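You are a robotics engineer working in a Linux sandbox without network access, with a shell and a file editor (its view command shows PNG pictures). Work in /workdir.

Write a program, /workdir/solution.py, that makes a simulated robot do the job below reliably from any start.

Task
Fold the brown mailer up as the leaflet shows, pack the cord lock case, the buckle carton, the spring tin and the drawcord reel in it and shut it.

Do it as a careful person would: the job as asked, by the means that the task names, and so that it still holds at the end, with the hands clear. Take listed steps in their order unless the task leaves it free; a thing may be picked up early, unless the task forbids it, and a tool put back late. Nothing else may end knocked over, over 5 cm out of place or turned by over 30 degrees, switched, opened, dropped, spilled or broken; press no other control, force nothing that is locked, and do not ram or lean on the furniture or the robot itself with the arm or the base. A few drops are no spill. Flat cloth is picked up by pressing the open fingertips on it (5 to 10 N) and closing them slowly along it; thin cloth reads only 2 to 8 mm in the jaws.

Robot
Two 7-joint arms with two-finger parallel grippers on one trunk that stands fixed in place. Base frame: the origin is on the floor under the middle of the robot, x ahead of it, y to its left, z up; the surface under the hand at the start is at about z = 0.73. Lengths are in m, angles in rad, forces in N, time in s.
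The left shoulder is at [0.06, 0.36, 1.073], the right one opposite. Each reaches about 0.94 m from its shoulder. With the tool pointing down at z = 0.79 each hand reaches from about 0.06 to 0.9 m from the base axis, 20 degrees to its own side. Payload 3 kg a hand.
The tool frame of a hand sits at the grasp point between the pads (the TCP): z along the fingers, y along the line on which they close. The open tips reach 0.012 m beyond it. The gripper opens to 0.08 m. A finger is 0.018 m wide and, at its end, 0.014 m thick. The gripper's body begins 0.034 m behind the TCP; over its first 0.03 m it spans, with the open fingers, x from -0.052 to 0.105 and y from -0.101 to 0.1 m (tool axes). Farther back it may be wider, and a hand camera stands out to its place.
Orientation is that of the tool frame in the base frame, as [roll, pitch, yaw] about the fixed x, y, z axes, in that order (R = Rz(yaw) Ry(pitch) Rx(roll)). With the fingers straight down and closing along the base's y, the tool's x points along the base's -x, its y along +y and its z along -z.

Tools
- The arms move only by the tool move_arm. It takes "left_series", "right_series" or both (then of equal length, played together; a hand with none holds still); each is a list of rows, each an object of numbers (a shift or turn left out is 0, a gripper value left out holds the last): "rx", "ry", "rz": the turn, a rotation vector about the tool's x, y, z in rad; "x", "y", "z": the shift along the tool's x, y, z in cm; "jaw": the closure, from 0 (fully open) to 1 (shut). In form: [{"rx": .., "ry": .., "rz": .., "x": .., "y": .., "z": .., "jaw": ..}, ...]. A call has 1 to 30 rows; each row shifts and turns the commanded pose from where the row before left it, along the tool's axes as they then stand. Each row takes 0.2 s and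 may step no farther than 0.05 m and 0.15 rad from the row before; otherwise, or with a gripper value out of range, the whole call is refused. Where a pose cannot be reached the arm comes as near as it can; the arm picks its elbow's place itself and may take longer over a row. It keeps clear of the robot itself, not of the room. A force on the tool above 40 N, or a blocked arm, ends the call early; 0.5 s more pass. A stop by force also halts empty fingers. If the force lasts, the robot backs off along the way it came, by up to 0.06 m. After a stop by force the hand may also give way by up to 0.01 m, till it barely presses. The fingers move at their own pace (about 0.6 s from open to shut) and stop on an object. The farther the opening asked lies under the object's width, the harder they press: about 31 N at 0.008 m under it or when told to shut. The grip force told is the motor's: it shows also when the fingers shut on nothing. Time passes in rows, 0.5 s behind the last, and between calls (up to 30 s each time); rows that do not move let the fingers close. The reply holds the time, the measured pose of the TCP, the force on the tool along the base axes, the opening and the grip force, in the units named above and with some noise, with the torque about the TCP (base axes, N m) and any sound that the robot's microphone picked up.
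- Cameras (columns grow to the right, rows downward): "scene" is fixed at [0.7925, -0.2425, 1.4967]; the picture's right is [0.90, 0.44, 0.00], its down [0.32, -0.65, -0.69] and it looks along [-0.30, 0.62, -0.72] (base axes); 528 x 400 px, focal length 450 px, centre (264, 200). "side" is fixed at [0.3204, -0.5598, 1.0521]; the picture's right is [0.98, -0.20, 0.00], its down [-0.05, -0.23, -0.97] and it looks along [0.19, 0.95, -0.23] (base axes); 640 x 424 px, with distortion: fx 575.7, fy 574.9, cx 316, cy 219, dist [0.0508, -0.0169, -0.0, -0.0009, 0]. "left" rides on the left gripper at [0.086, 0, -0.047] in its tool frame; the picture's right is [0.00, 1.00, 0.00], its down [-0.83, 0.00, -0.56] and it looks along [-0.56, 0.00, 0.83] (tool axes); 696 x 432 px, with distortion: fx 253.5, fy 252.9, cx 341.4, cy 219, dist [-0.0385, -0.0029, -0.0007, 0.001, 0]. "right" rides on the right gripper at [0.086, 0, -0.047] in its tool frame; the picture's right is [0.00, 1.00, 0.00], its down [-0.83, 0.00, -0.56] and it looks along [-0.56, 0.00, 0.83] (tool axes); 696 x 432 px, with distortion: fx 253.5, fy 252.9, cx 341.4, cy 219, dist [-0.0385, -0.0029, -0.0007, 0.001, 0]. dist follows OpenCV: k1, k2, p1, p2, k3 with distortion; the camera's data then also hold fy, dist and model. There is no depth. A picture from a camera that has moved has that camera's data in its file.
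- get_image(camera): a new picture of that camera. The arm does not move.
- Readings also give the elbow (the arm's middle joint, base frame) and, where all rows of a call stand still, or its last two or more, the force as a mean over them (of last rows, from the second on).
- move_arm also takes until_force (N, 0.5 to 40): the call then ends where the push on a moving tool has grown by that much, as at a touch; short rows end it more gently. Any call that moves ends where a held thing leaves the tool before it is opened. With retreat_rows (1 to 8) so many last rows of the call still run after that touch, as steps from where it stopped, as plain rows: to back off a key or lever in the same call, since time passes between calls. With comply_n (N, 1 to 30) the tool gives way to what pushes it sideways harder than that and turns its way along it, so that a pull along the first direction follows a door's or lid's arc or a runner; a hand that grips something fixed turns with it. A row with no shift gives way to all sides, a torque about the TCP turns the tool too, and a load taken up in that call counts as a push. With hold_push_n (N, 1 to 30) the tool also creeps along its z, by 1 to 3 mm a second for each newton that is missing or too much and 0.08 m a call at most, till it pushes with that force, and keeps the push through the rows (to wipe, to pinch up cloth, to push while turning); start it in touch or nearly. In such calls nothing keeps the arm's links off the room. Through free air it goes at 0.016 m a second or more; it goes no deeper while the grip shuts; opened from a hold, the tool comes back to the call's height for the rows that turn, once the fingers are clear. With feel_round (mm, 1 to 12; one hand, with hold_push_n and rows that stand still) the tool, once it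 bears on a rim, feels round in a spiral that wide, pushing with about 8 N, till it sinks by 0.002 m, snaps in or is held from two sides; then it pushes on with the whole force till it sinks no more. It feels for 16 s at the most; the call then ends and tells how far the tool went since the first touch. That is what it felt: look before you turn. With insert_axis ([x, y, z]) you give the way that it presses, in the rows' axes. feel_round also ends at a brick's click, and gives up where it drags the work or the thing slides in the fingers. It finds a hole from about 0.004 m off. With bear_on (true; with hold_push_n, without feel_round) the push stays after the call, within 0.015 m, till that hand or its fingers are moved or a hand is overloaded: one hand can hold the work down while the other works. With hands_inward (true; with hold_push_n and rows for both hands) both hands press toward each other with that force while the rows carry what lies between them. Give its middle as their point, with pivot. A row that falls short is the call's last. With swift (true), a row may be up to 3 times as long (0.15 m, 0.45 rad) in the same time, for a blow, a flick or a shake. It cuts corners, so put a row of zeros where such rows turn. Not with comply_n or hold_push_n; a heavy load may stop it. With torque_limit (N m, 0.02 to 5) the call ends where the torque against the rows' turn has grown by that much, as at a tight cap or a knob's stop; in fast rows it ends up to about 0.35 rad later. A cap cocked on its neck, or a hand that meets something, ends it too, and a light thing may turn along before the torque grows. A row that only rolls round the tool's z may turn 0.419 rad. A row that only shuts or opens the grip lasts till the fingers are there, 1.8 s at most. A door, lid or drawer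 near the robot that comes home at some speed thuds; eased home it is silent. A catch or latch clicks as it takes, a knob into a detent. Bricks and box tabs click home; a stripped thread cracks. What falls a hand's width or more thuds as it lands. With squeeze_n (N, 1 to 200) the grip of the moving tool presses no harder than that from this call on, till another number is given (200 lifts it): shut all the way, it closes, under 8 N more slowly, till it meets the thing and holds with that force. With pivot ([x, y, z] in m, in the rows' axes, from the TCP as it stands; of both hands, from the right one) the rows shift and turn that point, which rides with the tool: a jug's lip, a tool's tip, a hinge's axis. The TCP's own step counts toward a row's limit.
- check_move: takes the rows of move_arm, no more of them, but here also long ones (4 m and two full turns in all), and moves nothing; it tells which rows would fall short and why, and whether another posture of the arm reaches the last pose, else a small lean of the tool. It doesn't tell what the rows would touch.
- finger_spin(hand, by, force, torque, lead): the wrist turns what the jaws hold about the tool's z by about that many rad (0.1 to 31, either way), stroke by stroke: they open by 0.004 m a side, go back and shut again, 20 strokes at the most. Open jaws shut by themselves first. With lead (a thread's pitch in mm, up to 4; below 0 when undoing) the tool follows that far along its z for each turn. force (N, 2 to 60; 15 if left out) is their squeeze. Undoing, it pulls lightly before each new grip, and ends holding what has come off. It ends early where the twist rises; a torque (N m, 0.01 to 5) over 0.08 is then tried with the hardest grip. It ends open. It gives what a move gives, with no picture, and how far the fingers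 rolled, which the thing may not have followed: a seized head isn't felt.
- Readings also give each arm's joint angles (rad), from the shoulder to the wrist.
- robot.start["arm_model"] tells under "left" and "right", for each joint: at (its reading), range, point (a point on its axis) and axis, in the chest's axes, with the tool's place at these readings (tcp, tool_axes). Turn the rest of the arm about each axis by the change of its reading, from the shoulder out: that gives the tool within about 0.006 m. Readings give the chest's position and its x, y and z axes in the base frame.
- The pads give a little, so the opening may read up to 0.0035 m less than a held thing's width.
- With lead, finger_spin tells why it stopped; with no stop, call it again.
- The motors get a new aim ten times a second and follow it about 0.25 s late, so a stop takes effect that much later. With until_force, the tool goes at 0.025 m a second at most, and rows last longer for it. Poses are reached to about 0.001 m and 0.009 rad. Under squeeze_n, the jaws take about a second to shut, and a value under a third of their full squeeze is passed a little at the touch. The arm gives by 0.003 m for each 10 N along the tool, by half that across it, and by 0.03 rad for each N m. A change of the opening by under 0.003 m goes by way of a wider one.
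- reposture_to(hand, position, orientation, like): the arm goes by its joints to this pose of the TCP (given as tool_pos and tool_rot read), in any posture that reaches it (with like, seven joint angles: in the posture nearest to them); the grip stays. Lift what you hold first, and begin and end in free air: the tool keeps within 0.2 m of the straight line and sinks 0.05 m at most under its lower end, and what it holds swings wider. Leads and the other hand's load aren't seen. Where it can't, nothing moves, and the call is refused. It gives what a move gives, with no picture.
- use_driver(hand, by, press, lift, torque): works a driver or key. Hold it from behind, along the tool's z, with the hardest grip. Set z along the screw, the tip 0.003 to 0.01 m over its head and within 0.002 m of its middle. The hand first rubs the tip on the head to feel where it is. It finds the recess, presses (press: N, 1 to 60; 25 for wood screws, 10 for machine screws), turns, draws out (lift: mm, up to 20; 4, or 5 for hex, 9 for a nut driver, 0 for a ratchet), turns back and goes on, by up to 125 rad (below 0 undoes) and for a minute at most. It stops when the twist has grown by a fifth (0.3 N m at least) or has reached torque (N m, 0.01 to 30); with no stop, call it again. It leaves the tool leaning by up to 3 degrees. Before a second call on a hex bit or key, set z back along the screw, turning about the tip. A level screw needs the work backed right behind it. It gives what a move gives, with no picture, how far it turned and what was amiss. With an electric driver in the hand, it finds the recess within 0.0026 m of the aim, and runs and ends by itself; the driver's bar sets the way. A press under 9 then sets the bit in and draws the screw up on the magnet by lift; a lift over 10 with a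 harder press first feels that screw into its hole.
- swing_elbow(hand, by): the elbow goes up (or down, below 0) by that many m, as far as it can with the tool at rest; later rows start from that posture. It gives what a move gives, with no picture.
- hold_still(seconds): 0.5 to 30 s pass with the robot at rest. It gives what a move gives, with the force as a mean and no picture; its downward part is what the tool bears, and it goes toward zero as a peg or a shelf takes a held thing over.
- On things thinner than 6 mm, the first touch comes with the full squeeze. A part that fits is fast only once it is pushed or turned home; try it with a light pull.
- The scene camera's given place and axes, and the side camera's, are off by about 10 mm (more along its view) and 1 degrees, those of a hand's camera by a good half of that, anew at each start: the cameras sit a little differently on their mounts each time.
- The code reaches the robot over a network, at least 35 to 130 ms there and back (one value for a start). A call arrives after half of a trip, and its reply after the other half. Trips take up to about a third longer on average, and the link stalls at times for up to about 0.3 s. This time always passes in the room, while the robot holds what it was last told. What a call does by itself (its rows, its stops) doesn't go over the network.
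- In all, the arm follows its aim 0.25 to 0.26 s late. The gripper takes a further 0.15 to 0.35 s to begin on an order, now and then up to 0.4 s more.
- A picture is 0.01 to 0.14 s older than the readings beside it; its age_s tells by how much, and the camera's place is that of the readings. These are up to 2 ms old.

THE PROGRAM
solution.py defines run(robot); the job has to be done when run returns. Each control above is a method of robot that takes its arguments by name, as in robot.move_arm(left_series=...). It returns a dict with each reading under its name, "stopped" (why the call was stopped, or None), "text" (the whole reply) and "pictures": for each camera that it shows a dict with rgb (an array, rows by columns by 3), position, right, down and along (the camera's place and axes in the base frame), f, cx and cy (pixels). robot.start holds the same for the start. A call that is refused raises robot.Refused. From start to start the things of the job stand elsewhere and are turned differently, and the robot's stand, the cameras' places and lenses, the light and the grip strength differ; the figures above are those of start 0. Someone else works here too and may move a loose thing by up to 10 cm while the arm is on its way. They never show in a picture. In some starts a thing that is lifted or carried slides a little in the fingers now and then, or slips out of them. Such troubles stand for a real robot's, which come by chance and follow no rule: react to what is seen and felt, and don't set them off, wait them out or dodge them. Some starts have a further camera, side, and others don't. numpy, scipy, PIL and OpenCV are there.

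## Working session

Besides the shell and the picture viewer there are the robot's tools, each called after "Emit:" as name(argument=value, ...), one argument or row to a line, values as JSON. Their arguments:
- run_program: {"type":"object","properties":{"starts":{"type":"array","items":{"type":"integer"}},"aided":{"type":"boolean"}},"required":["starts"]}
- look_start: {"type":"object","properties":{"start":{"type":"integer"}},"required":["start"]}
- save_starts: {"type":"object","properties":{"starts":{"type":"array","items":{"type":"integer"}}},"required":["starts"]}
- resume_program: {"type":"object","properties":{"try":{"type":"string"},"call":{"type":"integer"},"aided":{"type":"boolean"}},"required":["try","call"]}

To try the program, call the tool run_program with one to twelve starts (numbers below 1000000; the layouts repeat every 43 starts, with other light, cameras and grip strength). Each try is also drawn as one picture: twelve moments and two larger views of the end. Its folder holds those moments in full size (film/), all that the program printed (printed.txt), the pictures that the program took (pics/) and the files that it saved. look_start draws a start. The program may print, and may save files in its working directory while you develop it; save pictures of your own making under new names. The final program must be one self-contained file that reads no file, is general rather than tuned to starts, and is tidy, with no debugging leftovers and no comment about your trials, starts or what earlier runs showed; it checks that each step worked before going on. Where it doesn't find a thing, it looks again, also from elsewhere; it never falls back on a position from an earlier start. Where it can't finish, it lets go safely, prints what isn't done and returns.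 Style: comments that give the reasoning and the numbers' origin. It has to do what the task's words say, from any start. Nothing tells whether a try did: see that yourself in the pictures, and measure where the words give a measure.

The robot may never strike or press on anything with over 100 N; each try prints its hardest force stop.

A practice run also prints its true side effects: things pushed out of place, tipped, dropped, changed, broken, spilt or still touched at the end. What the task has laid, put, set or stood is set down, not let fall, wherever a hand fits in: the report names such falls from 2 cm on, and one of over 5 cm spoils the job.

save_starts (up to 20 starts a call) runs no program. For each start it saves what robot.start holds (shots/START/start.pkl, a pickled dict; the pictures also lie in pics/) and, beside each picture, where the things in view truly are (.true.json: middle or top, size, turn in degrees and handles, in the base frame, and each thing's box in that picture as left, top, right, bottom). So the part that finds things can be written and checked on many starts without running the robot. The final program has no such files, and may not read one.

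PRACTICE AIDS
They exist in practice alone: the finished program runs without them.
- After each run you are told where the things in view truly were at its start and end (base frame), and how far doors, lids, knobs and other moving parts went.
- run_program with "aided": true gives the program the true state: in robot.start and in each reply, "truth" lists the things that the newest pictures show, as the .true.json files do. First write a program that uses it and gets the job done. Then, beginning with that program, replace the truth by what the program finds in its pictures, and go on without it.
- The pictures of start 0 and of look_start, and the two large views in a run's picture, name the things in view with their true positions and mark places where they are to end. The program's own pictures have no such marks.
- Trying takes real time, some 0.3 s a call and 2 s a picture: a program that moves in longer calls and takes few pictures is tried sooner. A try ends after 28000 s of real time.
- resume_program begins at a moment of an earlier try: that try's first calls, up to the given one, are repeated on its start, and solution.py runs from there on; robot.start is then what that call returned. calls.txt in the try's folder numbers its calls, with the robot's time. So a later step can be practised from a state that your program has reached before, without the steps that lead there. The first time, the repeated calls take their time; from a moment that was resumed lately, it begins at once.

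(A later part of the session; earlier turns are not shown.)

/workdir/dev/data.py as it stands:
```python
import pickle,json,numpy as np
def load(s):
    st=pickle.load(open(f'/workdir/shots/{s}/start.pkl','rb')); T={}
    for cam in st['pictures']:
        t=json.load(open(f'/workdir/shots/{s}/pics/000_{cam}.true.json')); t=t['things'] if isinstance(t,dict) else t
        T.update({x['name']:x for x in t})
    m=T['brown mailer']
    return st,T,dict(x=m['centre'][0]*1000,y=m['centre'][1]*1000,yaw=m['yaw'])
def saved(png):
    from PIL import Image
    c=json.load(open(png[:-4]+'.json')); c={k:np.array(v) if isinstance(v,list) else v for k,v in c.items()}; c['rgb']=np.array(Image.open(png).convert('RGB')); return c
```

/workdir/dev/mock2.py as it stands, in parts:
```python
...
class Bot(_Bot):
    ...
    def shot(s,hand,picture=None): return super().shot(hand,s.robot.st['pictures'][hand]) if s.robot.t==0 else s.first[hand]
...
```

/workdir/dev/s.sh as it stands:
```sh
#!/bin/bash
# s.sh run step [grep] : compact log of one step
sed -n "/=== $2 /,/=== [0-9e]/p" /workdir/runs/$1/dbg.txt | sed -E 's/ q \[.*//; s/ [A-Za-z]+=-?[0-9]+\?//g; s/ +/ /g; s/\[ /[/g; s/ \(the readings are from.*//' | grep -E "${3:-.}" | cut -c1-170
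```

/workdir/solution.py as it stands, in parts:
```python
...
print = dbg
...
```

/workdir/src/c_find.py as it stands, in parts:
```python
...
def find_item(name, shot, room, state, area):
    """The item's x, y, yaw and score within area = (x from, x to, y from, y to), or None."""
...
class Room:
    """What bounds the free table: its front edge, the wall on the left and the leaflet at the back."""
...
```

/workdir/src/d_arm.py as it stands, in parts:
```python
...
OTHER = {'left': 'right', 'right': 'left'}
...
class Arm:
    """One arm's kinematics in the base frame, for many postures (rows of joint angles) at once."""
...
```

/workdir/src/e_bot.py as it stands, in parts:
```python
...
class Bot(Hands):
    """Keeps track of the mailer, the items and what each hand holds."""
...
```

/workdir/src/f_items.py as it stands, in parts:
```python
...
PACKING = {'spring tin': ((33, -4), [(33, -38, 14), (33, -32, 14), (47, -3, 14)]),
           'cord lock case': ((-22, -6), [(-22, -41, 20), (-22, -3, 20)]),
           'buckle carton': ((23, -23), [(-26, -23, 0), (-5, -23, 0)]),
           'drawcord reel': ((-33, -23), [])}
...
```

```bash
cd /workdir; ls dev; cat dev/dbg.py 2>/dev/null | head -120
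```

```text
all.sh
build.sh
costmap.py
data.py
e1.py
e2.py
e3.py
e4.py
e5.py
e6.py
e7.py
e8.py
e9.py
ed.py
edge.py
edge2.py
exp_ik.py
geo.py
ikfit.py
kin.py
lay.py
lib0.py
lib1.py
lib2.py
lib3.py
lib4.py
mk.sh
mk3.sh
mk4.sh
mk43.py
mock.py
mock2.py
mock3.py
mont.py
o1.py
ov.sh
p.sh
p1.py
p2.py
p3.py
pair.py
paths.py
rect.py
relook.py
rowsof.py
s.sh
st.py
t1.py
t2.py
t3.py
t32.py
t4.py
t5.py
t6.py
t7.py
tail.py
v1.py
v2.py
v3.py
v4.py
v5.py
v6.py
v7.py
x_drag.py
```

```bash
cd /workdir; cat dev/tail.py; cat dev/ov.sh; sed -n 120,181p src/a_geo.py
```

```text
# ================= DEV ONLY =================
import pickle, time, json, os, sys, linecache
SLOW = __SLOW__
np.set_printoptions(precision=1, suppress=True, linewidth=200)
LAST = __LAST__
RESUME = __RESUME__
AID = __AID__
TN = {'front wall': 'front', 'back wall': 'back', 'tuck flap': 'tuck', 'left lid wing': 'left wing', 'right lid wing': 'right wing'}
AB = {'base': 'R', 'front': 'F', 'back': 'B', 'lid': 'L', 'tuck': 'T'}
for s_ in ('left', 'right'):
    for a_, b_ in (('outer wall', 'O'), ('wall top', 'P'), ('inner wall', 'I'), ('front ear', 'fe'), ('back ear', 'be'), ('wing', 'W')): AB[s_ + ' ' + a_] = s_[0] + b_
DBG = []
def dbg(*a): DBG.append(' '.join(map(str, a)))
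_print = print
print = dbg
class Count:
    def __init__(s, robot): s._r = robot; s.n = 0; s.Refused = robot.Refused; s.start = robot.start; s.T = {}; s.fresh = set(); s.note(robot.start); s.clock = 0
    def note(s, r):
        t = r.get('truth') or []; t = t['things'] if isinstance(t, dict) else t
        s.T.update({x['name']: x for x in t}); s.fresh = {x['name'] for x in t}; s.clock = float((re.search(r'(?:clock|time)\D{0,4}([\d.]+)', r.get('text', '')) or [0, s.__dict__.get('clock', 0)])[1])
    def __getattr__(s, name):
        def call(**kw):
            s.n += 1; r = getattr(s._r, name)(**kw); s.note(r)
            notes = [l for l in r['text'].split('\n') if l and not l.startswith(('clock', 'left_', 'right_', 'chest', 'left joints allow', 'right joints allow', 'stopped', 'stops so far', 'picture'))]
            if notes and name != 'get_image': dbg(f'[{s.n}] NOTE', notes)
            if r.get('stopped'): dbg(f'[{s.n}] STOP', r['stopped'][:150])
            return r
        return call
    def true(s):
        m = s.T.get('brown mailer')
        if not m: return None
        st = {'x': m['centre'][0] * 1000, 'y': m['centre'][1] * 1000, 'yaw': m['yaw'], 'base': m['tilt']}
        for n, t in s.T.items():
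            k = TN.get(n[13:], n[13:])
            if 'now' in t and k in AB: st[k] = t['now']
        return st
_Bot = Bot
class Bot(_Bot):
    def say(s, *a): dbg(f'[{s.robot.n}]', *a)
    def angles(s, hand):
        t = s.robot.true()
        if not t: return ''
        m = s.robot.T['brown mailer']; R, o = s.frame[hand]; d = R.T @ (np.array(m['centre']) * 1000 - o)
        return ' '.join(f"{AB[k]}={v:.0f}{'' if any(TN.get(n[13:], n[13:]) == k for n in s.robot.fresh) else '?'}" for k, v in t.items() if k in AB and k != 'base' and abs(v) > 2.5) + f" M({d[0]:.0f},{d[1]:.0f},{d[2]:.0f}) y{wrap(m['yaw'] - np.degrees(np.arctan2(R[1, 0], R[0, 0]))):.0f} t{m['tilt']}"
    def together(s, ways, *a, **kw):
        f = sys._getframe(1)
        while f.f_code.co_name in ('go', 'grip', 'shift', 'rise', 'together'): f = f.f_back
        src = linecache.getline('solution.py', f.f_lineno).strip(); n = len(next(iter(ways.values())))
        for key, (chunk, cams) in SLOW.items():
            if not kw.pop('whole', 0) and n > chunk and eval(key, {'fn': f.f_code.co_name, 'src': src, 'n': n, **f.f_locals}):
                for i in range(0, n, chunk):
                    s.together({h: w[i:i + chunk] for h, w in ways.items()}, *a, **kw)
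                    for c in cams: s.robot.get_image(camera=c); s.say("      pic", s.angles("left"))
                return
        try: super().together(ways, *a, **kw)
        finally:
            for h in ways: s.say('   ', f'{f.f_code.co_name}:{f.f_lineno}', h[0], np.round(s.pose(h)[0]).astype(int), 'e', s.short(h), 'F', s.force(h), 'w', round(s.width(h), 1), '|', s.angles(h), 'q', np.array2string(s.joints(h)[0], precision=2))
    def swing(s, hand, way, leave_room=None):
        s.lastplan = None
        try: super().swing(hand, way, leave_room)
        except Exception: s.say('   swing FAILED', hand, s.lastplan and s.lastplan[1], s.joints(hand)); raise
        q, c = s.lastplan
        s.say('   swing', hand[0], f'cost {c:.1f}', q[0], '' if np.abs(q[0] - s.joints(hand)[0]).max() < 0.15 else f'DIFFERS {s.joints(hand)[0]}')
    def plan(s, *a):
        s.lastplan = super().plan(*a); return s.lastplan
    def shot(s, hand, picture=None):
        picture = s.robot.get_image(camera=hand)['pictures'][hand]
        s.taken.append(dict(n=s.robot.n, hand=hand, reply={k: v for k, v in s.reply.items() if k.startswith(('left', 'right'))}, true=s.robot.true(), things={k: v for k, v in s.robot.T.items() if k in ITEMS}))
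        return super().shot(hand, picture)
    def report(s, t, share, prior, doubt, hands):
        e = {k: wrap(s.state.get(k, 0) - t.get(k, 0)) if k not in 'xy' else s.state[k] - t[k] for k in s.state}
        d = rot(Z, -t['yaw']) @ vec(e['x'], e['y'], 0)
        s.say('LOOK', ''.join(h[0] for h in hands), f"{share:.2f} err({d[0]:.1f},{d[1]:.1f}) {e['yaw']:.1f}", ' '.join(f'{AB[k]}{s.state[k]:.0f}({e[k]:+.0f})' for k in e if k in AB and (abs(e[k]) > 2.5 or k in doubt)))
        return e, d
    def look(s, hands, doubt=None):
        prior = dict(s.state); t0 = time.time(); fail = None
        try: super().look(hands, doubt)
        except Trouble as e: fail = e
        t = s.robot.true(); s.looks.append(dict(n=s.robot.n, count=len(hands), prior=prior, doubt=doubt or {}, got=dict(s.state), share=SHARE[0]))
        if t:
            e, d = s.report(t, SHARE[0], prior, doubt or {}, hands)
            if AID and (fail or np.abs(d).max() > 4 or abs(e['yaw']) > 2.5 or any(abs(e[k]) > 12 and not ('ear' in k and min(s.state[k], t.get(k, 0)) > 55) for k in (doubt or {}))):
                s.say('!!! AIDED', fail); fail = None; s.expect({k: v for k, v in t.items() if k in 'x y yaw' or k in (doubt or {})})
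                for h in hands: s.set_frame(h, s.state)
        else: s.say('LOOK', f'{SHARE[0]:.2f}', {AB.get(k, k): round(v) for k, v in s.state.items()})
        if fail: raise fail
    def spot(s, name, shots, area):
        ok = super().spot(name, shots, area); t = s.robot.T.get(name)
        if ok and t: i = s.items[name]; s.say('SPOT', name, f"({i['x']:.0f},{i['y']:.0f}) err({i['x'] - t['centre'][0] * 1000:.1f},{i['y'] - t['centre'][1] * 1000:.1f}) {0 if is_round(name) else wrap(2 * (i['yaw'] - t['yaw'])) / 2:.0f} score {i['score']:.2f}")
        else: s.say('SPOT', name, ok and s.items[name])
        return ok
SHARE = [0]; _fit = fit_mailer
def fit_mailer(*a):
    r = _fit(*a); SHARE[0] = r[1]; return r
KEEP = ('shunned', 'came_from', 'aim', 'frame', 'room', 'high', 'mount', 'state', 'items', 'holding', 'packed', 'settled', 'first_place', 'place')
def run(robot):
    t0 = time.time(); r = Count(robot); first = 0
    if RESUME:
        log = pickle.load(open(f'/workdir/runs/{RESUME[0]}/log.pkl', 'rb')); first = RESUME[1]
        r.start = {**robot.start, **log['model']}
    bot = Bot(r); bot.taken = []; bot.looks = []; marks = {}
    if RESUME:
        m = log['marks'][first]; room = Room.__new__(Room); room.__dict__ = m['room']; m['room'] = room; r.T = {**m.pop('T'), **r.T}; m.pop('n'); bot.__dict__.update(m)
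    try:
        for number, (name, step) in list(enumerate(STEPS))[first:LAST + 1]:
            bot.say(f'=== {number} {name} t={r.clock:.0f} real {time.time() - t0:.0f}')
            if number: marks[number] = pickle.loads(pickle.dumps({**{k: getattr(bot, k) for k in KEEP}, 'room': bot.room.__dict__, 'T': r.T, 'n': r.n}))
            if not achieve(bot, name, step): print('Not done:', name); break
            if number == 0:
                bot.say('room', bot.room.edge, bot.room.wall, bot.room.foot(bot.place['y']), bot.first_place, bot.place, bot.mount)
                if r.true(): bot.report(r.true(), 0, {}, {}, '')
        else:
            if LAST + 1 < len(STEPS): marks[LAST + 1] = pickle.loads(pickle.dumps({**{k: getattr(bot, k) for k in KEEP}, 'room': bot.room.__dict__, 'T': r.T, 'n': r.n}))
    finally:
        bot.say(f'=== end t={r.clock:.0f} real {time.time() - t0:.0f}', bot.angles('left'))
        open('dbg.txt', 'w').write('\n'.join(DBG) + '\n'); _print(DBG[-1][:60])
        pickle.dump(dict(marks=marks, taken=bot.taken, looks=bot.looks, mount=bot.mount, model={k: r.start[k] for k in ('arm_model', 'chest position', 'chest axes')}), open('log.pkl', 'wb'))
ATTEMPTS = __ATTEMPTS__

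__EXTRA__
#!/bin/bash
# overview of a batch: troubles, stops, notes
for d in /workdir/runs/$1*; do echo "--- $(basename $d) $(grep -m1 '] room' $d/dbg.txt | sed -E "s/np.float64//g; s/\{'left.*//; s/'//g; s/, yaw: -90//g" | cut -d' ' -f2-)"; awk '/===/{step=$3; if($3=="end")print substr($0,1,150); next} /^[a-zA-Z]|STOP|NOTE/{ if($0 ~ /heard: click, click.\]/) next; sub(/; the commanded pose.*/,""); sub(/\(the readings.*/,""); print "  " step": " substr($0,1,140)}' $d/dbg.txt; done


def panel_table():
    """name: (panel it hangs on, way out from its crease, crease's distance, flat outline)."""
    panels = {
        'base': (None, -Y, -55.5, both_halves([(93.4, -55.5), (93.4, 55.5)])),
        'front': ('base', -Y, 55.5, both_halves([(0, -102.5), (8, -106), (11, -113), (90, -113), (90, -55.5)])),
        'back': ('base', Y, 55.5, both_halves([(90, 55.5), (90, 113.5)])),
        'lid': ('back', Y, 113.5, both_halves([(82, 113.5), (82, 221.1)])),
        'tuck': ('lid', Y, 221.1, both_halves([(76.7, 221.1), (76.7, 253), (73, 263), (65, 270.5), (55, 272.5)])),
    }
    ear = [(90, 58.5), (140, 58.5), (140, 96), (116, 110), (90, 110.7)]
    inner = [(158.1, 52.3), (213, 49.7), (213, 42), (216, 37), (216, 21), (213, 15)]
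    wing = [(82, 115), (100, 124), (110, 133), (120, 146), (130, 163), (130, 197.5), (82, 214.7)]
    for name, s in (('left', -1), ('right', 1)):
        for part, parent, crease, outline in (
                ('front ear', 'front', 90, [(x, -y) for x, y in ear]),
                ('back ear', 'back', 90, ear),
                ('outer wall', 'base', 93.4, [(93.4, -56.5), (151.3, -56.5), (151.3, 56.5), (93.4, 56.5)]),
                ('wall top', name + ' outer wall', 151.3, [(151.3, -53), (158.1, -53), (158.1, 53), (151.3, 53)]),
                ('inner wall', name + ' wall top', 158.1, inner + [(x, -y) for x, y in reversed(inner)]),
                ('wing', 'lid', 82, wing)):
            panels[f'{name} {part}'] = (parent, s * X, crease, [(s * x, y) for x, y in outline])
    return panels


PANELS = panel_table()


def placed(state):
    """Each panel's rotation and shift from the flat blank to the base frame.

    A state holds the mailer's 'x', 'y' and 'yaw', and the angle of each crease that is bent.
    The base's own angle is how far the lid's weight has rocked it back, about the back crease.
    """
    frames = {None: (rot(Z, state['yaw']), vec(state['x'], state['y'], TABLE))}
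    for name, (parent, out, crease, _) in PANELS.items():
        R, t = frames[parent]
        if state.get(name):
            bend, hinge = rot(np.cross(out, Z), state[name]), crease * out + HALF_CARD * Z
            R, t = R @ bend, t + R @ (hinge - bend @ hinge)
        frames[name] = R, t
    del frames[None]
    return frames


def panel_points(spacing=None):
    """Each panel's corners, or points along its edges, on both faces of the card."""
    points = {}
    for name, (*_, outline) in PANELS.items():
        a = np.array(outline, float)
        if spacing:
            edges = zip(a, np.roll(a, -1, 0))
            a = np.array([p + (q - p) * (i + 0.5) / n for p, q in edges
                          for n in [int(np.linalg.norm(q - p) / spacing)] for i in range(n)])
        points[name] = np.vstack([np.c_[a, np.full(len(a), z)] for z in (0, 2 * HALF_CARD)])
    return points


def in_room(points, state):
    """Points given for each panel, as one array in the base frame."""
    return np.vstack([points[name] @ R.T + t for name, (R, t) in placed(state).items()])
```

```bash
cd /workdir/dev; cat > inbox.py <<'E'
import glob,pickle,sys,os,re
os.environ['OMP_NUM_THREADS']=os.environ['OPENBLAS_NUM_THREADS']='1'
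from data import saved
exec(''.join(open(f).read() for f in sorted(glob.glob('/workdir/src/[a-f]_*.py'))))
cv2.setNumThreads(1)
ims=[]
_il=item_looks
def item_looks(n,s): a,b,c=_il(n,s); return a,b+3,0.001
for run in sys.argv[1:]:
    L=pickle.load(open(f'{run}/log.pkl','rb')); s=L['model']; b=Bot.__new__(Bot); b.arm={h:Arm(s['arm_model'][h],s['chest position'],s['chest axes']) for h in OTHER}; b.mount=L['mount']
    P=sorted(f for f in glob.glob(f'{run}/pics/*.png') if '/000_' not in f and f.endswith(('left.png','right.png')))[-len(L['taken']):]
    for t,f in zip(L['taken'],P): t['file']=f
    o=os.path.basename(run)[-2:]
    for step in (9,10,11,12):
        if step+1 not in L['marks']: continue
        m=L['marks'][step+1]; t=[t for t in L['taken'] if t['n']<=m['n']][-1]; b.reply=t['reply']; shot=b.shot(t['hand'],saved(t['file']))
        room=Room.__new__(Room); room.__dict__=m['room']; st=m['state']; shot.on_mailer=lambda st,xs,ys,h:np.zeros((len(xs),len(ys)),bool)
        if len(ims)<4: ims.append(cv2.imread(t['file'])[60:380,150:550])
        o+=' |'
        for i,name in enumerate(PACKING):
            r=find_item(name,shot,room,st,(st['x']-40,st['x']+40,st['y']-65,st['y']+65)); tr=t['things'].get(name)
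            if i<=step-9: o+=f" {name[0].upper()}{r['score']:.2f}/{np.hypot(r['x']-tr['centre'][0]*1000,r['y']-tr['centre'][1]*1000):.0f}" if r else ' MISS'
            else: o+=f" {name[0]}{r['score']:.2f}" if r else ' -'
    print(o)
cv2.imwrite('/tmp/m.png',np.vstack([np.hstack(ims[:2]),np.hstack(ims[2:])]))
E
python3 inbox.py ../runs/064_start{24,25,28,31,33,34,35,37,38}
```

```text
24 | S0.83/3 c0.39 b0.17 d0.00 | S0.84/3 C0.45/49 b0.31 d0.00 | S0.84/3 C0.43/14 B0.49/1 d0.01 | S0.84/3 C0.37/2 B0.51/1 D0.86/4
25 | S0.83/2 c0.41 b0.20 d0.01 | S0.84/2 C0.46/16 b0.28 d0.01 | S0.83/2 C0.45/16 B0.48/1 d0.03 | S0.83/2 C0.38/1 B0.50/1 D0.87/1
28 | S0.83/3 c0.47 b0.20 d0.01 | S0.84/3 C0.45/45 b0.29 d0.01 | S0.84/3 C0.41/0 B0.48/0 d0.03 | S0.84/4 C0.39/0 B0.49/0 D0.87/1
31 | S0.81/3 c0.36 b0.19 d0.01 | S0.81/3 C0.26/15 b0.46 d0.01 | S0.80/3 C0.24/98 B0.53/1 d0.03 | S0.82/3 C0.23/104 B0.55/1 D0.87/3
33 | S0.83/2 c0.40 b0.16 - | S0.83/2 C0.38/77 b0.37 - | S0.84/1 C0.37/14 B0.42/1 d0.00 | S0.83/2 C0.29/102 B0.45/1 D0.86/3
34 | S0.82/3 c0.42 b0.18 d0.03 | S0.83/2 C0.29/37 b0.38 d0.02 | S0.82/3 C0.32/45 B0.54/1 d0.05 | S0.81/3 C0.30/0 B0.59/1 D0.84/3
35 | S0.83/4 c0.42 b0.17 d0.00 | S0.85/3 C0.49/45 b0.26 d0.00 | S0.83/4 C0.42/16 B0.54/1 d0.03 | S0.83/4 C0.34/1 B0.56/1 D0.88/4
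37 | S0.82/3 c0.44 b0.16 d0.01 | S0.82/3 C0.49/46 b0.47 d0.01 | S0.83/3 C0.48/31 B0.47/80 d0.01 | S0.82/4 C0.26/101 B0.50/2 D0.87/2
38 | S0.83/3 c0.43 b0.16 d0.01 | S0.83/3 C0.46/46 b0.34 d0.01 | S0.82/3 C0.37/0 B0.50/1 d0.04 | S0.83/5 C0.36/1 B0.53/1 D0.86/4
```

View /tmp/m.png

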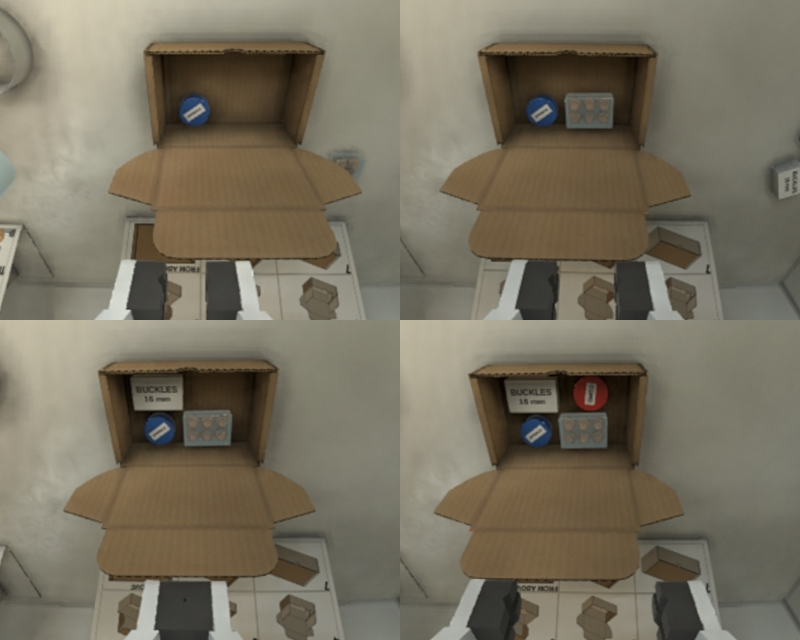

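```bash
cd /workdir; dev/s.sh 064_start29 7 | cut -c1-190 | head -48; echo; dev/s.sh 064_start35 7 | cut -c1-190 | head -24; for b in 061 062 063; do dev/ov.sh $b | grep -E "^---|^  7:" | cut -c1-110 | grep -B1 "^  7:"; done
```

```text
[188] === 7 rolling in the right wall t=397 real 736
[189] swing r cost 30.0 [-1.6 0.7 2. 2.5 -0.7 1.1 -0.7] 
[190] LOOK r 1.00 err(0.3,2.5) -0.3 F65(-6) lfe73(+6) rbe73(+3) rfe73(+6)
[191] approach:971 r [225 -28 94] e [-0.4 1. -2.3] F [-0.7 -1.3 0. ] w 0.0 | rO=44 B=73 rfe=67 L=5 lbe=73 M(-0,-2,2) y0 t0
[193] fold_right_flap:1816 r [99 -67 92] e [-0. -0.1 0.2] F [2.5 -0.6 -0.3] w 66.2 | rbe=102 rO=93 rP=10 rI=8 rfe=96 L=4 F=64 lbe=73 M(-2,-3,4) y-1 t2
[194] fold_right_flap:1817 l [-74 52 153] e [-1.5 3.6 4.9] F [-3.2 2.6 16.6] w 2.7 | rbe=104 rO=92 rP=10 rI=9 rfe=95 L=10 F=64 M(-2,-5,2) y-0 t0
[195] fold_right_flap:1818 r [81 -31 73] e [0.1 -1. 1.8] F [3.7 -7.2 4.2] w 66.7 | rbe=90 rO=90 rP=56 rI=10 rfe=90 L=9 F=88 M(-1,-0,2) y1 t0
[196] fold_right_flap:1820 r [74 -35 57] e [-0.2 -0.6 1. ] F [0. -2.2 3.3] w 57.1 | rbe=90 rO=90 rP=88 rI=27 rfe=90 L=8 F=84 M(-1,1,1) y1 t0
[197] fold_right_flap:1821 r [72 -22 47] e [-0.8 -0.7 0.8] F [-0.4 -1.7 1. ] w 50.7 | rbe=90 rO=90 rP=90 rI=32 B=84 rfe=90 L=7 F=84 M(-0,1,2) y1 t0
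[198] STOP stopped in row 8 (right hand): the held thing left the tool; the commanded pose is now the measured one
[199] STOP stopped in row 2 (right hand): the held thing left the tool; the commanded pose is now the measured one
[199] after_stop:736 l [-75 54 158] e [0. 0. 0.] F [0.7 0.4 -0.1] w 2.7 | rbe=89 rO=89 rP=76 rI=94 rfe=89 L=6 F=82 M(-0,-3,2) y1 t0
[199] seat_wall:1752 r [88 -21 36] e [0. 0. 0.] F [0.2 0.2 0.8] w 16.6 | rbe=89 rO=89 rP=76 rI=94 rfe=89 L=6 F=82 M(-0,-0,2) y1 t0
rolling in the right wall: stopped in row 2 (right hand): the held thing left the tool; the commanded pose is now the measured one
[200] release:987 l [-117 53 215] e [-0.8 -0.7 -1.5] F [0.4 0.2 0.7] w 50.1 | rbe=89 rO=89 rP=74 rI=95 B=82 rfe=89 F=82 M(2,-1,2) y-0 t0
[201] let_go:996 l [-117 53 291] e [0.4 0.3 0.1] F [-0.8 0.4 -0.1] w 50.1 | rbe=89 rO=89 rP=74 rI=96 B=82 rfe=89 F=82 M(1,-0,2) y-0 t0
[202] release:987 r [88 -22 110] e [1.6 -3.1 0.3] F [0.2 -0.1 -0.9] w 50.4 | rbe=76 rO=50 rP=52 rI=54 B=77 rfe=72 F=71 M(3,-0,1) y1 t0
[203] let_go:996 r [88 -22 291] e [-1.4 1. -1.1] F [-0.4 0.6 0.3] w 50.4 | rP=52 rI=54 rfe=72 lbe=73 M(3,-0,1) y1 t0
[204] swing r cost 0.3 [-0.1 -1. 0. 2.8 0. 1.4 -0.1] 
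[205] swing l cost 0.8 [0.4 -0.3 -0.1 2.5 -0. 1. -1.3] 
[206] swing r cost 0.4 [0.5 -0.2 -0.1 2.4 -0. 1. -1.1] 
[208] LOOK lr 0.97 err(0.7,0.8) 0.0 F72(+1) R0(+0) B77(+0) L2(+0) lfe73(+6) lO36(+1) rbe73(-3) rO51(+1) rP49(-3) rI51(-3)
[209] swing l cost 2.8 [1.7 0.6 -1.5 2.1 0.7 1.1 1.6] 
[210] LOOK l 0.98 err(0.4,1.0) 0.0 lfe73(+6) rbe73(-3) rP49(-3) rI51(-3)
[211] approach:971 l [-123 95 205] e [-1.1 -0.1 0. ] F [-0. -0.7 -0.4] w 60.1 | B=77 lfe=67 lO=35 lbe=73 M(-0,-1,1) y-0 t0
[212] pinch:1407 l [-74 86 156] e [-0.2 0.7 0. ] F [0.2 0.3 -0.3] w 60.1 | B=77 lfe=67 lO=35 lbe=73 M(-0,-1,1) y-0 t0
[213] pinch:1408 l [-74 86 156] e [-0.1 0.6 0. ] F [0.3 -0.2 0.9] w 2.6 | B=77 lfe=67 lO=35 lbe=73 M(-0,-0,1) y-0 t0
[214] hold_lid:1573 l [-74 86 152] e [-0.1 1.3 3.7] F [-0.1 1.8 9.1] w 2.6 | B=76 L=3 lfe=67 lO=35 lbe=73 M(-0,-0,2) y-0 t0
[215] hold_lid:1574 l [-74 77 153] e [-0.2 1.4 4. ] F [0.5 2.5 9.7] w 2.6 | B=80 L=3 lfe=67 lO=35 lbe=73 M(-0,-0,2) y-0 t0
[216] roll_right:1844 l [-74 52 153] e [-0.3 2. 6.2] F [-0.9 1.7 14.4] w 2.6 | B=88 L=4 lfe=67 lO=34 lbe=82 M(-0,-0,2) y-0 t0
[217] swing r cost 3.5 [0.5 -0.1 0.1 2.3 0. 0.9 0.6] 
[218] LOOK r 1.00 err(-0.1,0.0) 0.6 lbe73(-9) lfe73(+6) lO37(+3) rbe73(-3) rO46(-4)
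[219] approach:971 r [116 -22 102] e [0.6 1.5 1.3] F [-0.4 -1.2 0.1] w 79.9 | rbe=85 rO=45 rP=52 rI=54 rfe=69 L=3 lbe=83 M(0,-0,1) y-1 t0
[220] push_curled:1730 r [57 -22 64] e [0.8 -1.9 -1.1] F [1.3 0.2 -0.5] w 79.9 | rbe=89 rO=86 rP=51 rI=53 rfe=88 L=3 F=65 M(-1,-0,2) y-1 t0
[221] push_curled:1731 r [72 -22 47] e [0.1 -0.8 12.7] F [3.6 -9.5 27.3] w 57.7 | rbe=89 rO=83 rP=7 rI=105 rfe=87 L=3 F=65 M(0,-0,1) y0 t0
[222] STOP stopped in row 4 (right hand): the force on the tool passed its limit at 44 N
[223] after_stop:736 l [-74 52 153] e [-0.2 1.8 6. ] F [1. 1.3 19.7] w 2.9 | rbe=89 rO=83 rP=6 rI=107 rfe=86 L=3 F=65 M(1,1,1) y-0 t0
[224] STOP stopped in row 6 (right hand): the force on the tool passed its limit at 44 N
[225] after_stop:736 l [-74 52 153] e [-0. 1.4 5.9] F [2.2 2.4 18.4] w 2.5 | rbe=89 rO=83 rP=5 rI=107 rfe=86 F=65 M(1,1,1) y-0 t0
[226] STOP stopped in row 7 (right hand): the force on the tool passed its limit at 47 N
[226] after_stop:737 r [72 -21 60] e [0. 0. 0.] F [0.6 -0.8 6.1] w 57.4 | rbe=89 rO=83 rP=5 rI=108 rfe=86 F=65 M(0,2,1) y0 t0
[226] after_stop:737 r [72 -21 60] e [0. 0. 0.] F [0.6 -0.8 6.1] w 57.4 | rbe=89 rO=83 rP=5 rI=108 rfe=86 F=65 M(0,2,1) y0 t0
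[226] seat_wall:1752 r [72 -21 60] e [0. 0. 0.] F [0.6 -0.8 6.1] w 57.4 | rbe=89 rO=83 rP=5 rI=108 rfe=86 F=65 M(0,2,1) y0 t0
rolling in the right wall: stopped in row 7 (right hand): the force on the tool passed its limit at 47 N
[227] release:987 l [-116 53 216] e [-0.7 -2.1 0.5] F [0.8 -0.5 -0.4] w 50.6 | rbe=88 rO=84 rP=5 rI=108 B=81 rfe=86 F=65 M(1,2,2) y-0 t0
[228] let_go:996 l [-116 53 289] e [-0. -0.9 -1.2] F [-0.5 -0.3 0.1] w 50.6 | rbe=88 rO=84 rP=5 rI=108 B=80 rfe=86 F=65 M(1,3,2) y-0 t0
[229] release:987 r [71 -21 135] e [1.5 0.6 -0.8] F [-0.1 0.3 -0.3] w 71.7 | rbe=76 rO=51 rP=21 rI=64 B=77 rfe=68 F=65 M(-19,3,1) y-2 t0
[230] let_go:996 r [71 -21 289] e [-2.9 -0.6 1.9] F [0.5 -0.1 -0.2] w 71.7 | rP=21 rI=64 rfe=68 lbe=73 M(-19,3,1) y-2 t0

[229] === 7 rolling in the right wall t=475 real 840
[230] swing:853 l [-117 101 295] e [-0.9 -0.3 0.3] F [0.2 0.3 -0.2] w 49.6 | L=3 lbe=73 rfe=68 M(-1,-1,1) y1 t0
[231] swing l cost 1.8 [1.5 0.2 -1.2 2.1 0.3 1. 1.8] 
[232] LOOK l 0.96 err(-0.5,0.3) -1.0 F67(-4) lfe73(+6) rbe73(+3) rfe73(+5)
[233] approach:971 l [-123 103 203] e [0.5 -0.8 -0.3] F [-0.6 -0.6 -0.7] w 59.8 | B=73 L=3 lbe=73 lO=35 lfe=67 M(0,-0,1) y1 t0
[234] pinch:1407 l [-74 92 155] e [0.9 0.3 0.7] F [-1.3 -0. 1. ] w 59.8 | B=73 L=3 lbe=73 lO=35 lfe=67 M(0,-0,1) y1 t0
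[235] pinch:1408 l [-74 92 155] e [0.9 0.2 0.9] F [0.6 -0.8 -0.3] w 2.5 | B=73 L=5 lbe=73 lO=35 lfe=67 M(-0,-2,2) y0 t0
[236] hold_lid:1573 l [-74 92 151] e [0.8 0.8 4.4] F [0.4 0.9 9.3] w 2.5 | B=72 L=6 lbe=73 lO=35 lfe=67 M(-0,-2,2) y0 t0
[237] hold_lid:1574 l [-74 77 153] e [-0.4 1. 4.6] F [1.1 3.7 10.2] w 2.5 | B=78 L=5 lbe=73 lO=35 lfe=67 M(-1,-1,2) y0 t1
[238] swing:853 r [215 -26 299] e [0.6 -0.9 0.4] F [-0.8 -0.2 0.1] w 0.0 | B=78 L=5 lbe=73 lO=35 lfe=67 M(-1,-1,2) y0 t1
[239] swing r cost 35.0 [-1.6 0.7 2.1 2.5 -0.7 1.1 -0.6] 
[240] LOOK r 1.00 err(-2.0,1.9) 0.0 F66(-6) lfe73(+6) rbe73(+3) rfe73(+5) rO41(-4)
[241] approach:971 r [224 -28 94] e [-2. 0.7 -0. ] F [0.5 0.2 -0.3] w 0.0 | B=78 L=4 rO=39 lbe=73 rfe=68 M(2,-2,2) y-0 t1
[243] fold_right_flap:1816 r [99 -67 92] e [1. -0.3 0.5] F [1.7 -0.5 0.5] w 65.7 | rbe=102 L=5 rO=92 lbe=73 F=65 rP=14 rfe=95 rI=10 M(1,-2,4) y-0 t3
[244] fold_right_flap:1817 l [-74 52 153] e [-1.5 2.2 6.8] F [0.2 2.5 18.1] w 2.5 | rbe=100 L=9 rO=91 F=65 rP=14 rfe=93 rI=10 M(-1,-2,2) y1 t1
[245] fold_right_flap:1818 r [81 -31 73] e [-0.1 -1.4 0.6] F [2.8 -3.1 3.3] w 66.0 | rbe=90 L=7 rO=90 F=88 rP=60 rfe=90 rI=10 M(2,0,2) y2 t0
[246] fold_right_flap:1820 r [74 -35 57] e [0.7 -0.6 1.5] F [-0.3 -3.9 2. ] w 55.9 | rbe=90 L=6 rO=90 F=85 rP=94 rfe=90 rI=16 M(1,2,1) y2 t0
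[247] fold_right_flap:1821 r [72 -22 47] e [0.2 -1.4 1.5] F [-1.2 -1.5 2.6] w 50.6 | rbe=90 L=6 rO=90 F=85 rP=98 rfe=90 rI=23 M(-0,0,1) y1 t0
[248] seat_wall:1752 r [87 -22 34] e [-1.7 -0.3 1.8] F [-7.1 0.3 1.6] w 20.8 | rbe=89 L=6 rO=89 F=85 rP=94 rfe=89 rI=68 M(-0,-1,1) y1 t0
[249] seat_wall:1753 r [88 -22 32] e [-0.3 -0.4 5.1] F [-2.9 -1.7 11.7] w 15.7 | rbe=89 L=6 rO=89 F=82 rP=78 rfe=89 rI=92 M(-0,-1,1) y1 t0
[250] seat_wall:1756 r [88 -22 32] e [-0.2 -0.4 5.1] F [-3.1 -1.7 11.5] w 15.5 | rbe=89 L=6 rO=89 F=82 rP=77 rfe=89 rI=92 M(-0,-1,1) y1 t0
[251] release:987 l [-116 51 210] e [-0.4 0.7 0.4] F [0.1 -0.2 -0.1] w 50.1 | B=82 rbe=89 rO=89 F=82 rP=77 rfe=89 rI=93 M(-3,-1,1) y1 t0
[252] swing:853 l [-114 52 301] e [-0. -1. 0.2] F [-0.1 0.4 0.3] w 50.1 | B=82 rbe=89 L=3 rO=89 F=82 rP=77 rfe=89 rI=93 M(-0,0,1) y1 t0
[253] swing l cost 5.8 [0.5 -0.3 0.1 2.5 0. 0.9 -1. ] 
--- 062_start12 room 256.0 652.0 728.0 {x: (387.0), y: 132.0} {x: 490, y: 132.0} 
  7: [193] STOP stopped in row 2 (right hand): the held thing left the tool
--- 062_start13 room 356.0 552.0 854.0 {x: 420, y: 32.0} {x: 491.0, y: 32.0} 
  7: [235] STOP stopped in row 1 (right hand): the held thing left the tool
--- 062_start27 room 254.0 602.0 688.0 {x: (353.0), y: 82.0} {x: (488.0), y: 82.0} 
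  7: [221] STOP stopped in row 1 (left hand): the force on the tool passed its limit at 40 N 
--
--- 062_start6 room 256.0 650.0 738.0 {x: (403.0), y: 130.0} {x: 490, y: 130.0} 
  7: [209] STOP stopped in row 1 (right hand): the held thing left the tool
--
--- 062_start9 room 306.0 600.0 776.0 {x: 420, y: 80.0} {x: 490, y: 80.0} 
  7: [208] STOP stopped in row 1 (right hand): the held thing left the tool
  7: [211] STOP stopped in row 1 (right hand): the held thing left the tool
--- 063_start13 room 356.0 552.0 854.0 {x: 420, y: 32.0} {x: 491.0, y: 32.0} 
  7: [187] STOP stopped in row 1 (right hand): the held thing left the tool
--
--- 063_start19 room 354.0 652.0 846.0 {x: 420, y: 132.0} {x: 490, y: 132.0} 
  7: [208] STOP stopped in row 1 (right hand): the held thing left the tool
--
--- 063_start21 room 306.0 600.0 758.0 {x: 420, y: 80.0} {x: 490, y: 80.0} 
  7: [187] STOP stopped in row 1 (right hand): the held thing left the tool
--- 063_start6 room 256.0 650.0 738.0 {x: (401.0), y: 130.0} {x: 490, y: 130.0} 
  7: [221] STOP stopped in row 1 (right hand): the held thing left the tool
```

```bash
cd /workdir; dev/s.sh 064_start35 7 | cut -c1-170 | sed -n 25,60p
```

```text
[254] LOOK l 0.95 err(-1.8,1.9) -0.0 lfe73(+4) lO30(-5) rbe73(-16) rfe73(-16) rP85(+9)
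[255] approach:971 l [-68 -68 101] e [0. 0.3 0.9] F [0.1 -0.2 0.2] w 50.1 | B=82 rbe=89 rO=89 F=82 lO=28 rP=76 rfe=89 lfe=69 rI=95 M(2,-2,1) y0 t0
[256] pinch:1407 l [-68 -62 51] e [-0.9 -0.3 1. ] F [0.1 -0.2 0.1] w 50.1 | rbe=89 rO=89 lbe=73 F=82 lO=28 rP=76 rfe=89 lfe=69 rI=95 M(2,-2,1) y0 t0
[257] pinch:1408 l [-68 -62 51] e [-0.6 -1. 1. ] F [1.2 -1.1 -0.2] w 2.8 | rbe=89 rO=89 lbe=73 F=82 lO=27 rP=75 rfe=89 lfe=69 rI=96 M(3,-1,1) y-1 t0
[258] set_front:1739 l [-68 -55 48] e [-0.2 -0.7 4.3] F [-1. -3.3 12.3] w 2.7 | rbe=89 rO=89 lbe=73 F=90 lO=8 rP=75 rfe=90 lfe=67 rI=96 M(3,-1,1) y-1 t0
[259] STOP stopped in row 1 (right hand): the held thing left the tool; the commanded pose is now the measured one
[260] STOP stopped in row 2 (right hand): the held thing left the tool; the commanded pose is now the measured one
[260] after_stop:736 l [-68 -55 53] e [0. 0. 0.] F [1.2 -0.1 1. ] w 2.7 | rbe=90 rO=90 lbe=73 F=90 lO=8 rP=70 rfe=90 lfe=67 rI=110 M(2,0,2) y0 t0
[260] seat_wall:1773 r [91 -21 37] e [0. 0. 0.] F [-0.3 -0.1 0.2] w 9.2 | rbe=90 rO=90 lbe=73 F=90 lO=8 rP=70 rfe=90 lfe=67 rI=110 M(-0,2,2) y1 t0
rolling in the right wall: stopped in row 2 (right hand): the held thing left the tool; the commanded pose is now the measured one
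[261] release:987 l [-96 -56 121] e [-0.5 0.2 -1.2] F [0.1 0.4 -0.8] w 50.3 | B=82 rbe=90 rO=90 F=82 lO=20 rP=72 rfe=90 lfe=67 rI=109 M(2,0,2) y0 t0
[262] let_go:996 l [-96 -56 291] e [-0.5 0.9 -0.8] F [0.2 0. -0.8] w 50.3 | B=82 rbe=90 L=3 rO=90 F=82 rP=72 rfe=90 lfe=67 rI=108 M(2,0,2) y0 t0
[263] release:987 r [91 -21 112] e [0.3 -1.4 0.3] F [0.6 0.7 0.9] w 49.4 | B=82 rbe=90 L=3 rO=90 F=82 rP=70 rfe=90 rI=109 M(1,2,1) y1 t0
[264] let_go:996 r [91 -21 291] e [-1.6 -1.3 -1.3] F [-0.2 -0.2 0.2] w 49.4 | rbe=90 L=3 rO=90 rP=70 rfe=90 lfe=67 rI=109 M(1,2,1) y1 t0
[265] swing l cost 0.7 [0.4 -0.3 -0.1 2.5 -0. 1. -1.3] 
[266] swing r cost 0.5 [0.5 -0.2 -0.1 2.4 -0. 1. -1.1] 
[268] LOOK lr 0.95 err(-1.5,1.8) -0.4 F83(+0) R0(+0) B83(+1) L3(-0) lfe73(+6) lO21(+1) rbe73(-16) rfe73(-16) rO92(+2) rP56(-13) rI62(-47)
[269] swing l cost 2.8 [1.9 0.5 -1.6 2.1 0.6 1.1 1.6] 
[270] LOOK l 1.00 err(-0.4,1.5) -0.4 lfe73(+6) rbe73(-16) rfe73(-16) rP56(-13) rI62(-47)
[271] approach:971 l [-123 73 208] e [0.7 -1. 0.3] F [0.1 -0.7 -0.9] w 60.4 | B=82 L=3 lbe=73 lO=20 lfe=67 M(0,-2,1) y0 t0
[272] pinch:1407 l [-74 69 158] e [-0.2 -0.7 -0.9] F [-0.1 -0.1 0.3] w 60.4 | B=82 L=3 lbe=73 lO=20 lfe=67 M(0,-2,1) y0 t0
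[273] pinch:1408 l [-74 69 158] e [0. -0.9 -0.4] F [0.4 -0.1 -0.7] w 2.5 | B=82 L=3 lbe=73 lO=20 lfe=67 M(0,-2,2) y0 t0
[274] hold_lid:1573 l [-74 69 154] e [0.1 0.6 3.3] F [0.1 0.7 9.2] w 2.5 | B=82 L=4 lbe=73 lO=20 lfe=67 M(0,-2,3) y0 t1
[275] hold_lid:1574 l [-74 77 153] e [-0. 0.5 3.3] F [-0.2 1.5 9.9] w 2.5 | B=82 lbe=73 lO=20 lfe=67 M(0,-2,4) y0 t3
[276] roll_right:1844 l [-74 52 153] e [-0.1 2.4 5.6] F [0.2 1.5 15. ] w 2.5 | B=86 L=6 lbe=73 lO=20 lfe=67 M(0,-2,2) y0 t0
[277] swing r cost 3.3 [0.5 -0.1 0.1 2.3 0. 0.9 0.6] 
[278] LOOK r 0.87 err(1.5,0.0) 0.1 lfe73(+6) lO25(+5) rbe73(-16) rfe73(-16) rP56(-13) rI62(-47)
[279] approach:971 r [116 -22 102] e [1. 0.5 0.1] F [0.7 -0.2 -0.2] w 80.1 | rbe=90 L=5 rO=90 lbe=73 rP=70 rfe=90 rI=109 M(-1,-0,2) y-0 t0
[280] push_curled:1730 r [57 -22 64] e [-0.8 -0.2 0.9] F [0.6 0.5 0.7] w 80.1 | B=87 rbe=90 L=5 rO=90 F=82 rP=70 rfe=90 rI=108 M(-1,-0,2) y-0 t0
[281] push_curled:1731 r [72 -22 47] e [0.4 0.8 0.7] F [-0.2 -0.3 0.2] w 50.0 | rbe=89 L=5 rO=87 F=75 rP=51 rfe=88 rI=77 M(-1,-0,1) y-0 t0
[282] seat_wall:1752 r [87 -22 34] e [-4.3 1.1 4.4] F [-7.5 2.2 6.2] w 22.6 | rbe=90 L=5 rO=90 F=75 rP=45 rfe=89 rI=113 M(-1,-0,1) y-0 t0
[283] seat_wall:1753 r [88 -22 32] e [-3. 1.2 5.1] F [-5.1 -0.4 9.5] w 17.7 | rbe=90 L=5 rO=90 F=76 rP=48 rfe=89 rI=117 M(-1,-0,1) y-0 t0
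[284] seat_wall:1756 r [88 -22 32] e [-3.5 1.3 5.1] F [-7.5 1.6 9.5] w 19.4 | rbe=90 L=5 rO=90 F=77 rP=50 rfe=89 rI=113 M(-0,-0,1) y-0 t0
[285] release:987 l [-116 51 210] e [-0. -0.1 0.7] F [-1.2 0.4 0.3] w 49.7 | B=81 rbe=89 rO=90 F=78 rP=51 rfe=89 rI=112 M(2,-2,1) y0 t0
[286] swing:853 l [-118 53 301] e [0.8 0.2 0.7] F [0.3 -0.3 0. ] w 49.7 | B=81 rbe=89 L=3 rO=89 F=79 rP=54 rfe=89 rI=112 M(1,-0,1) y-0 t0
[287] swing l cost 6.4 [0.5 -0.3 0.1 2.5 0. 0.9 -1. ] 
```

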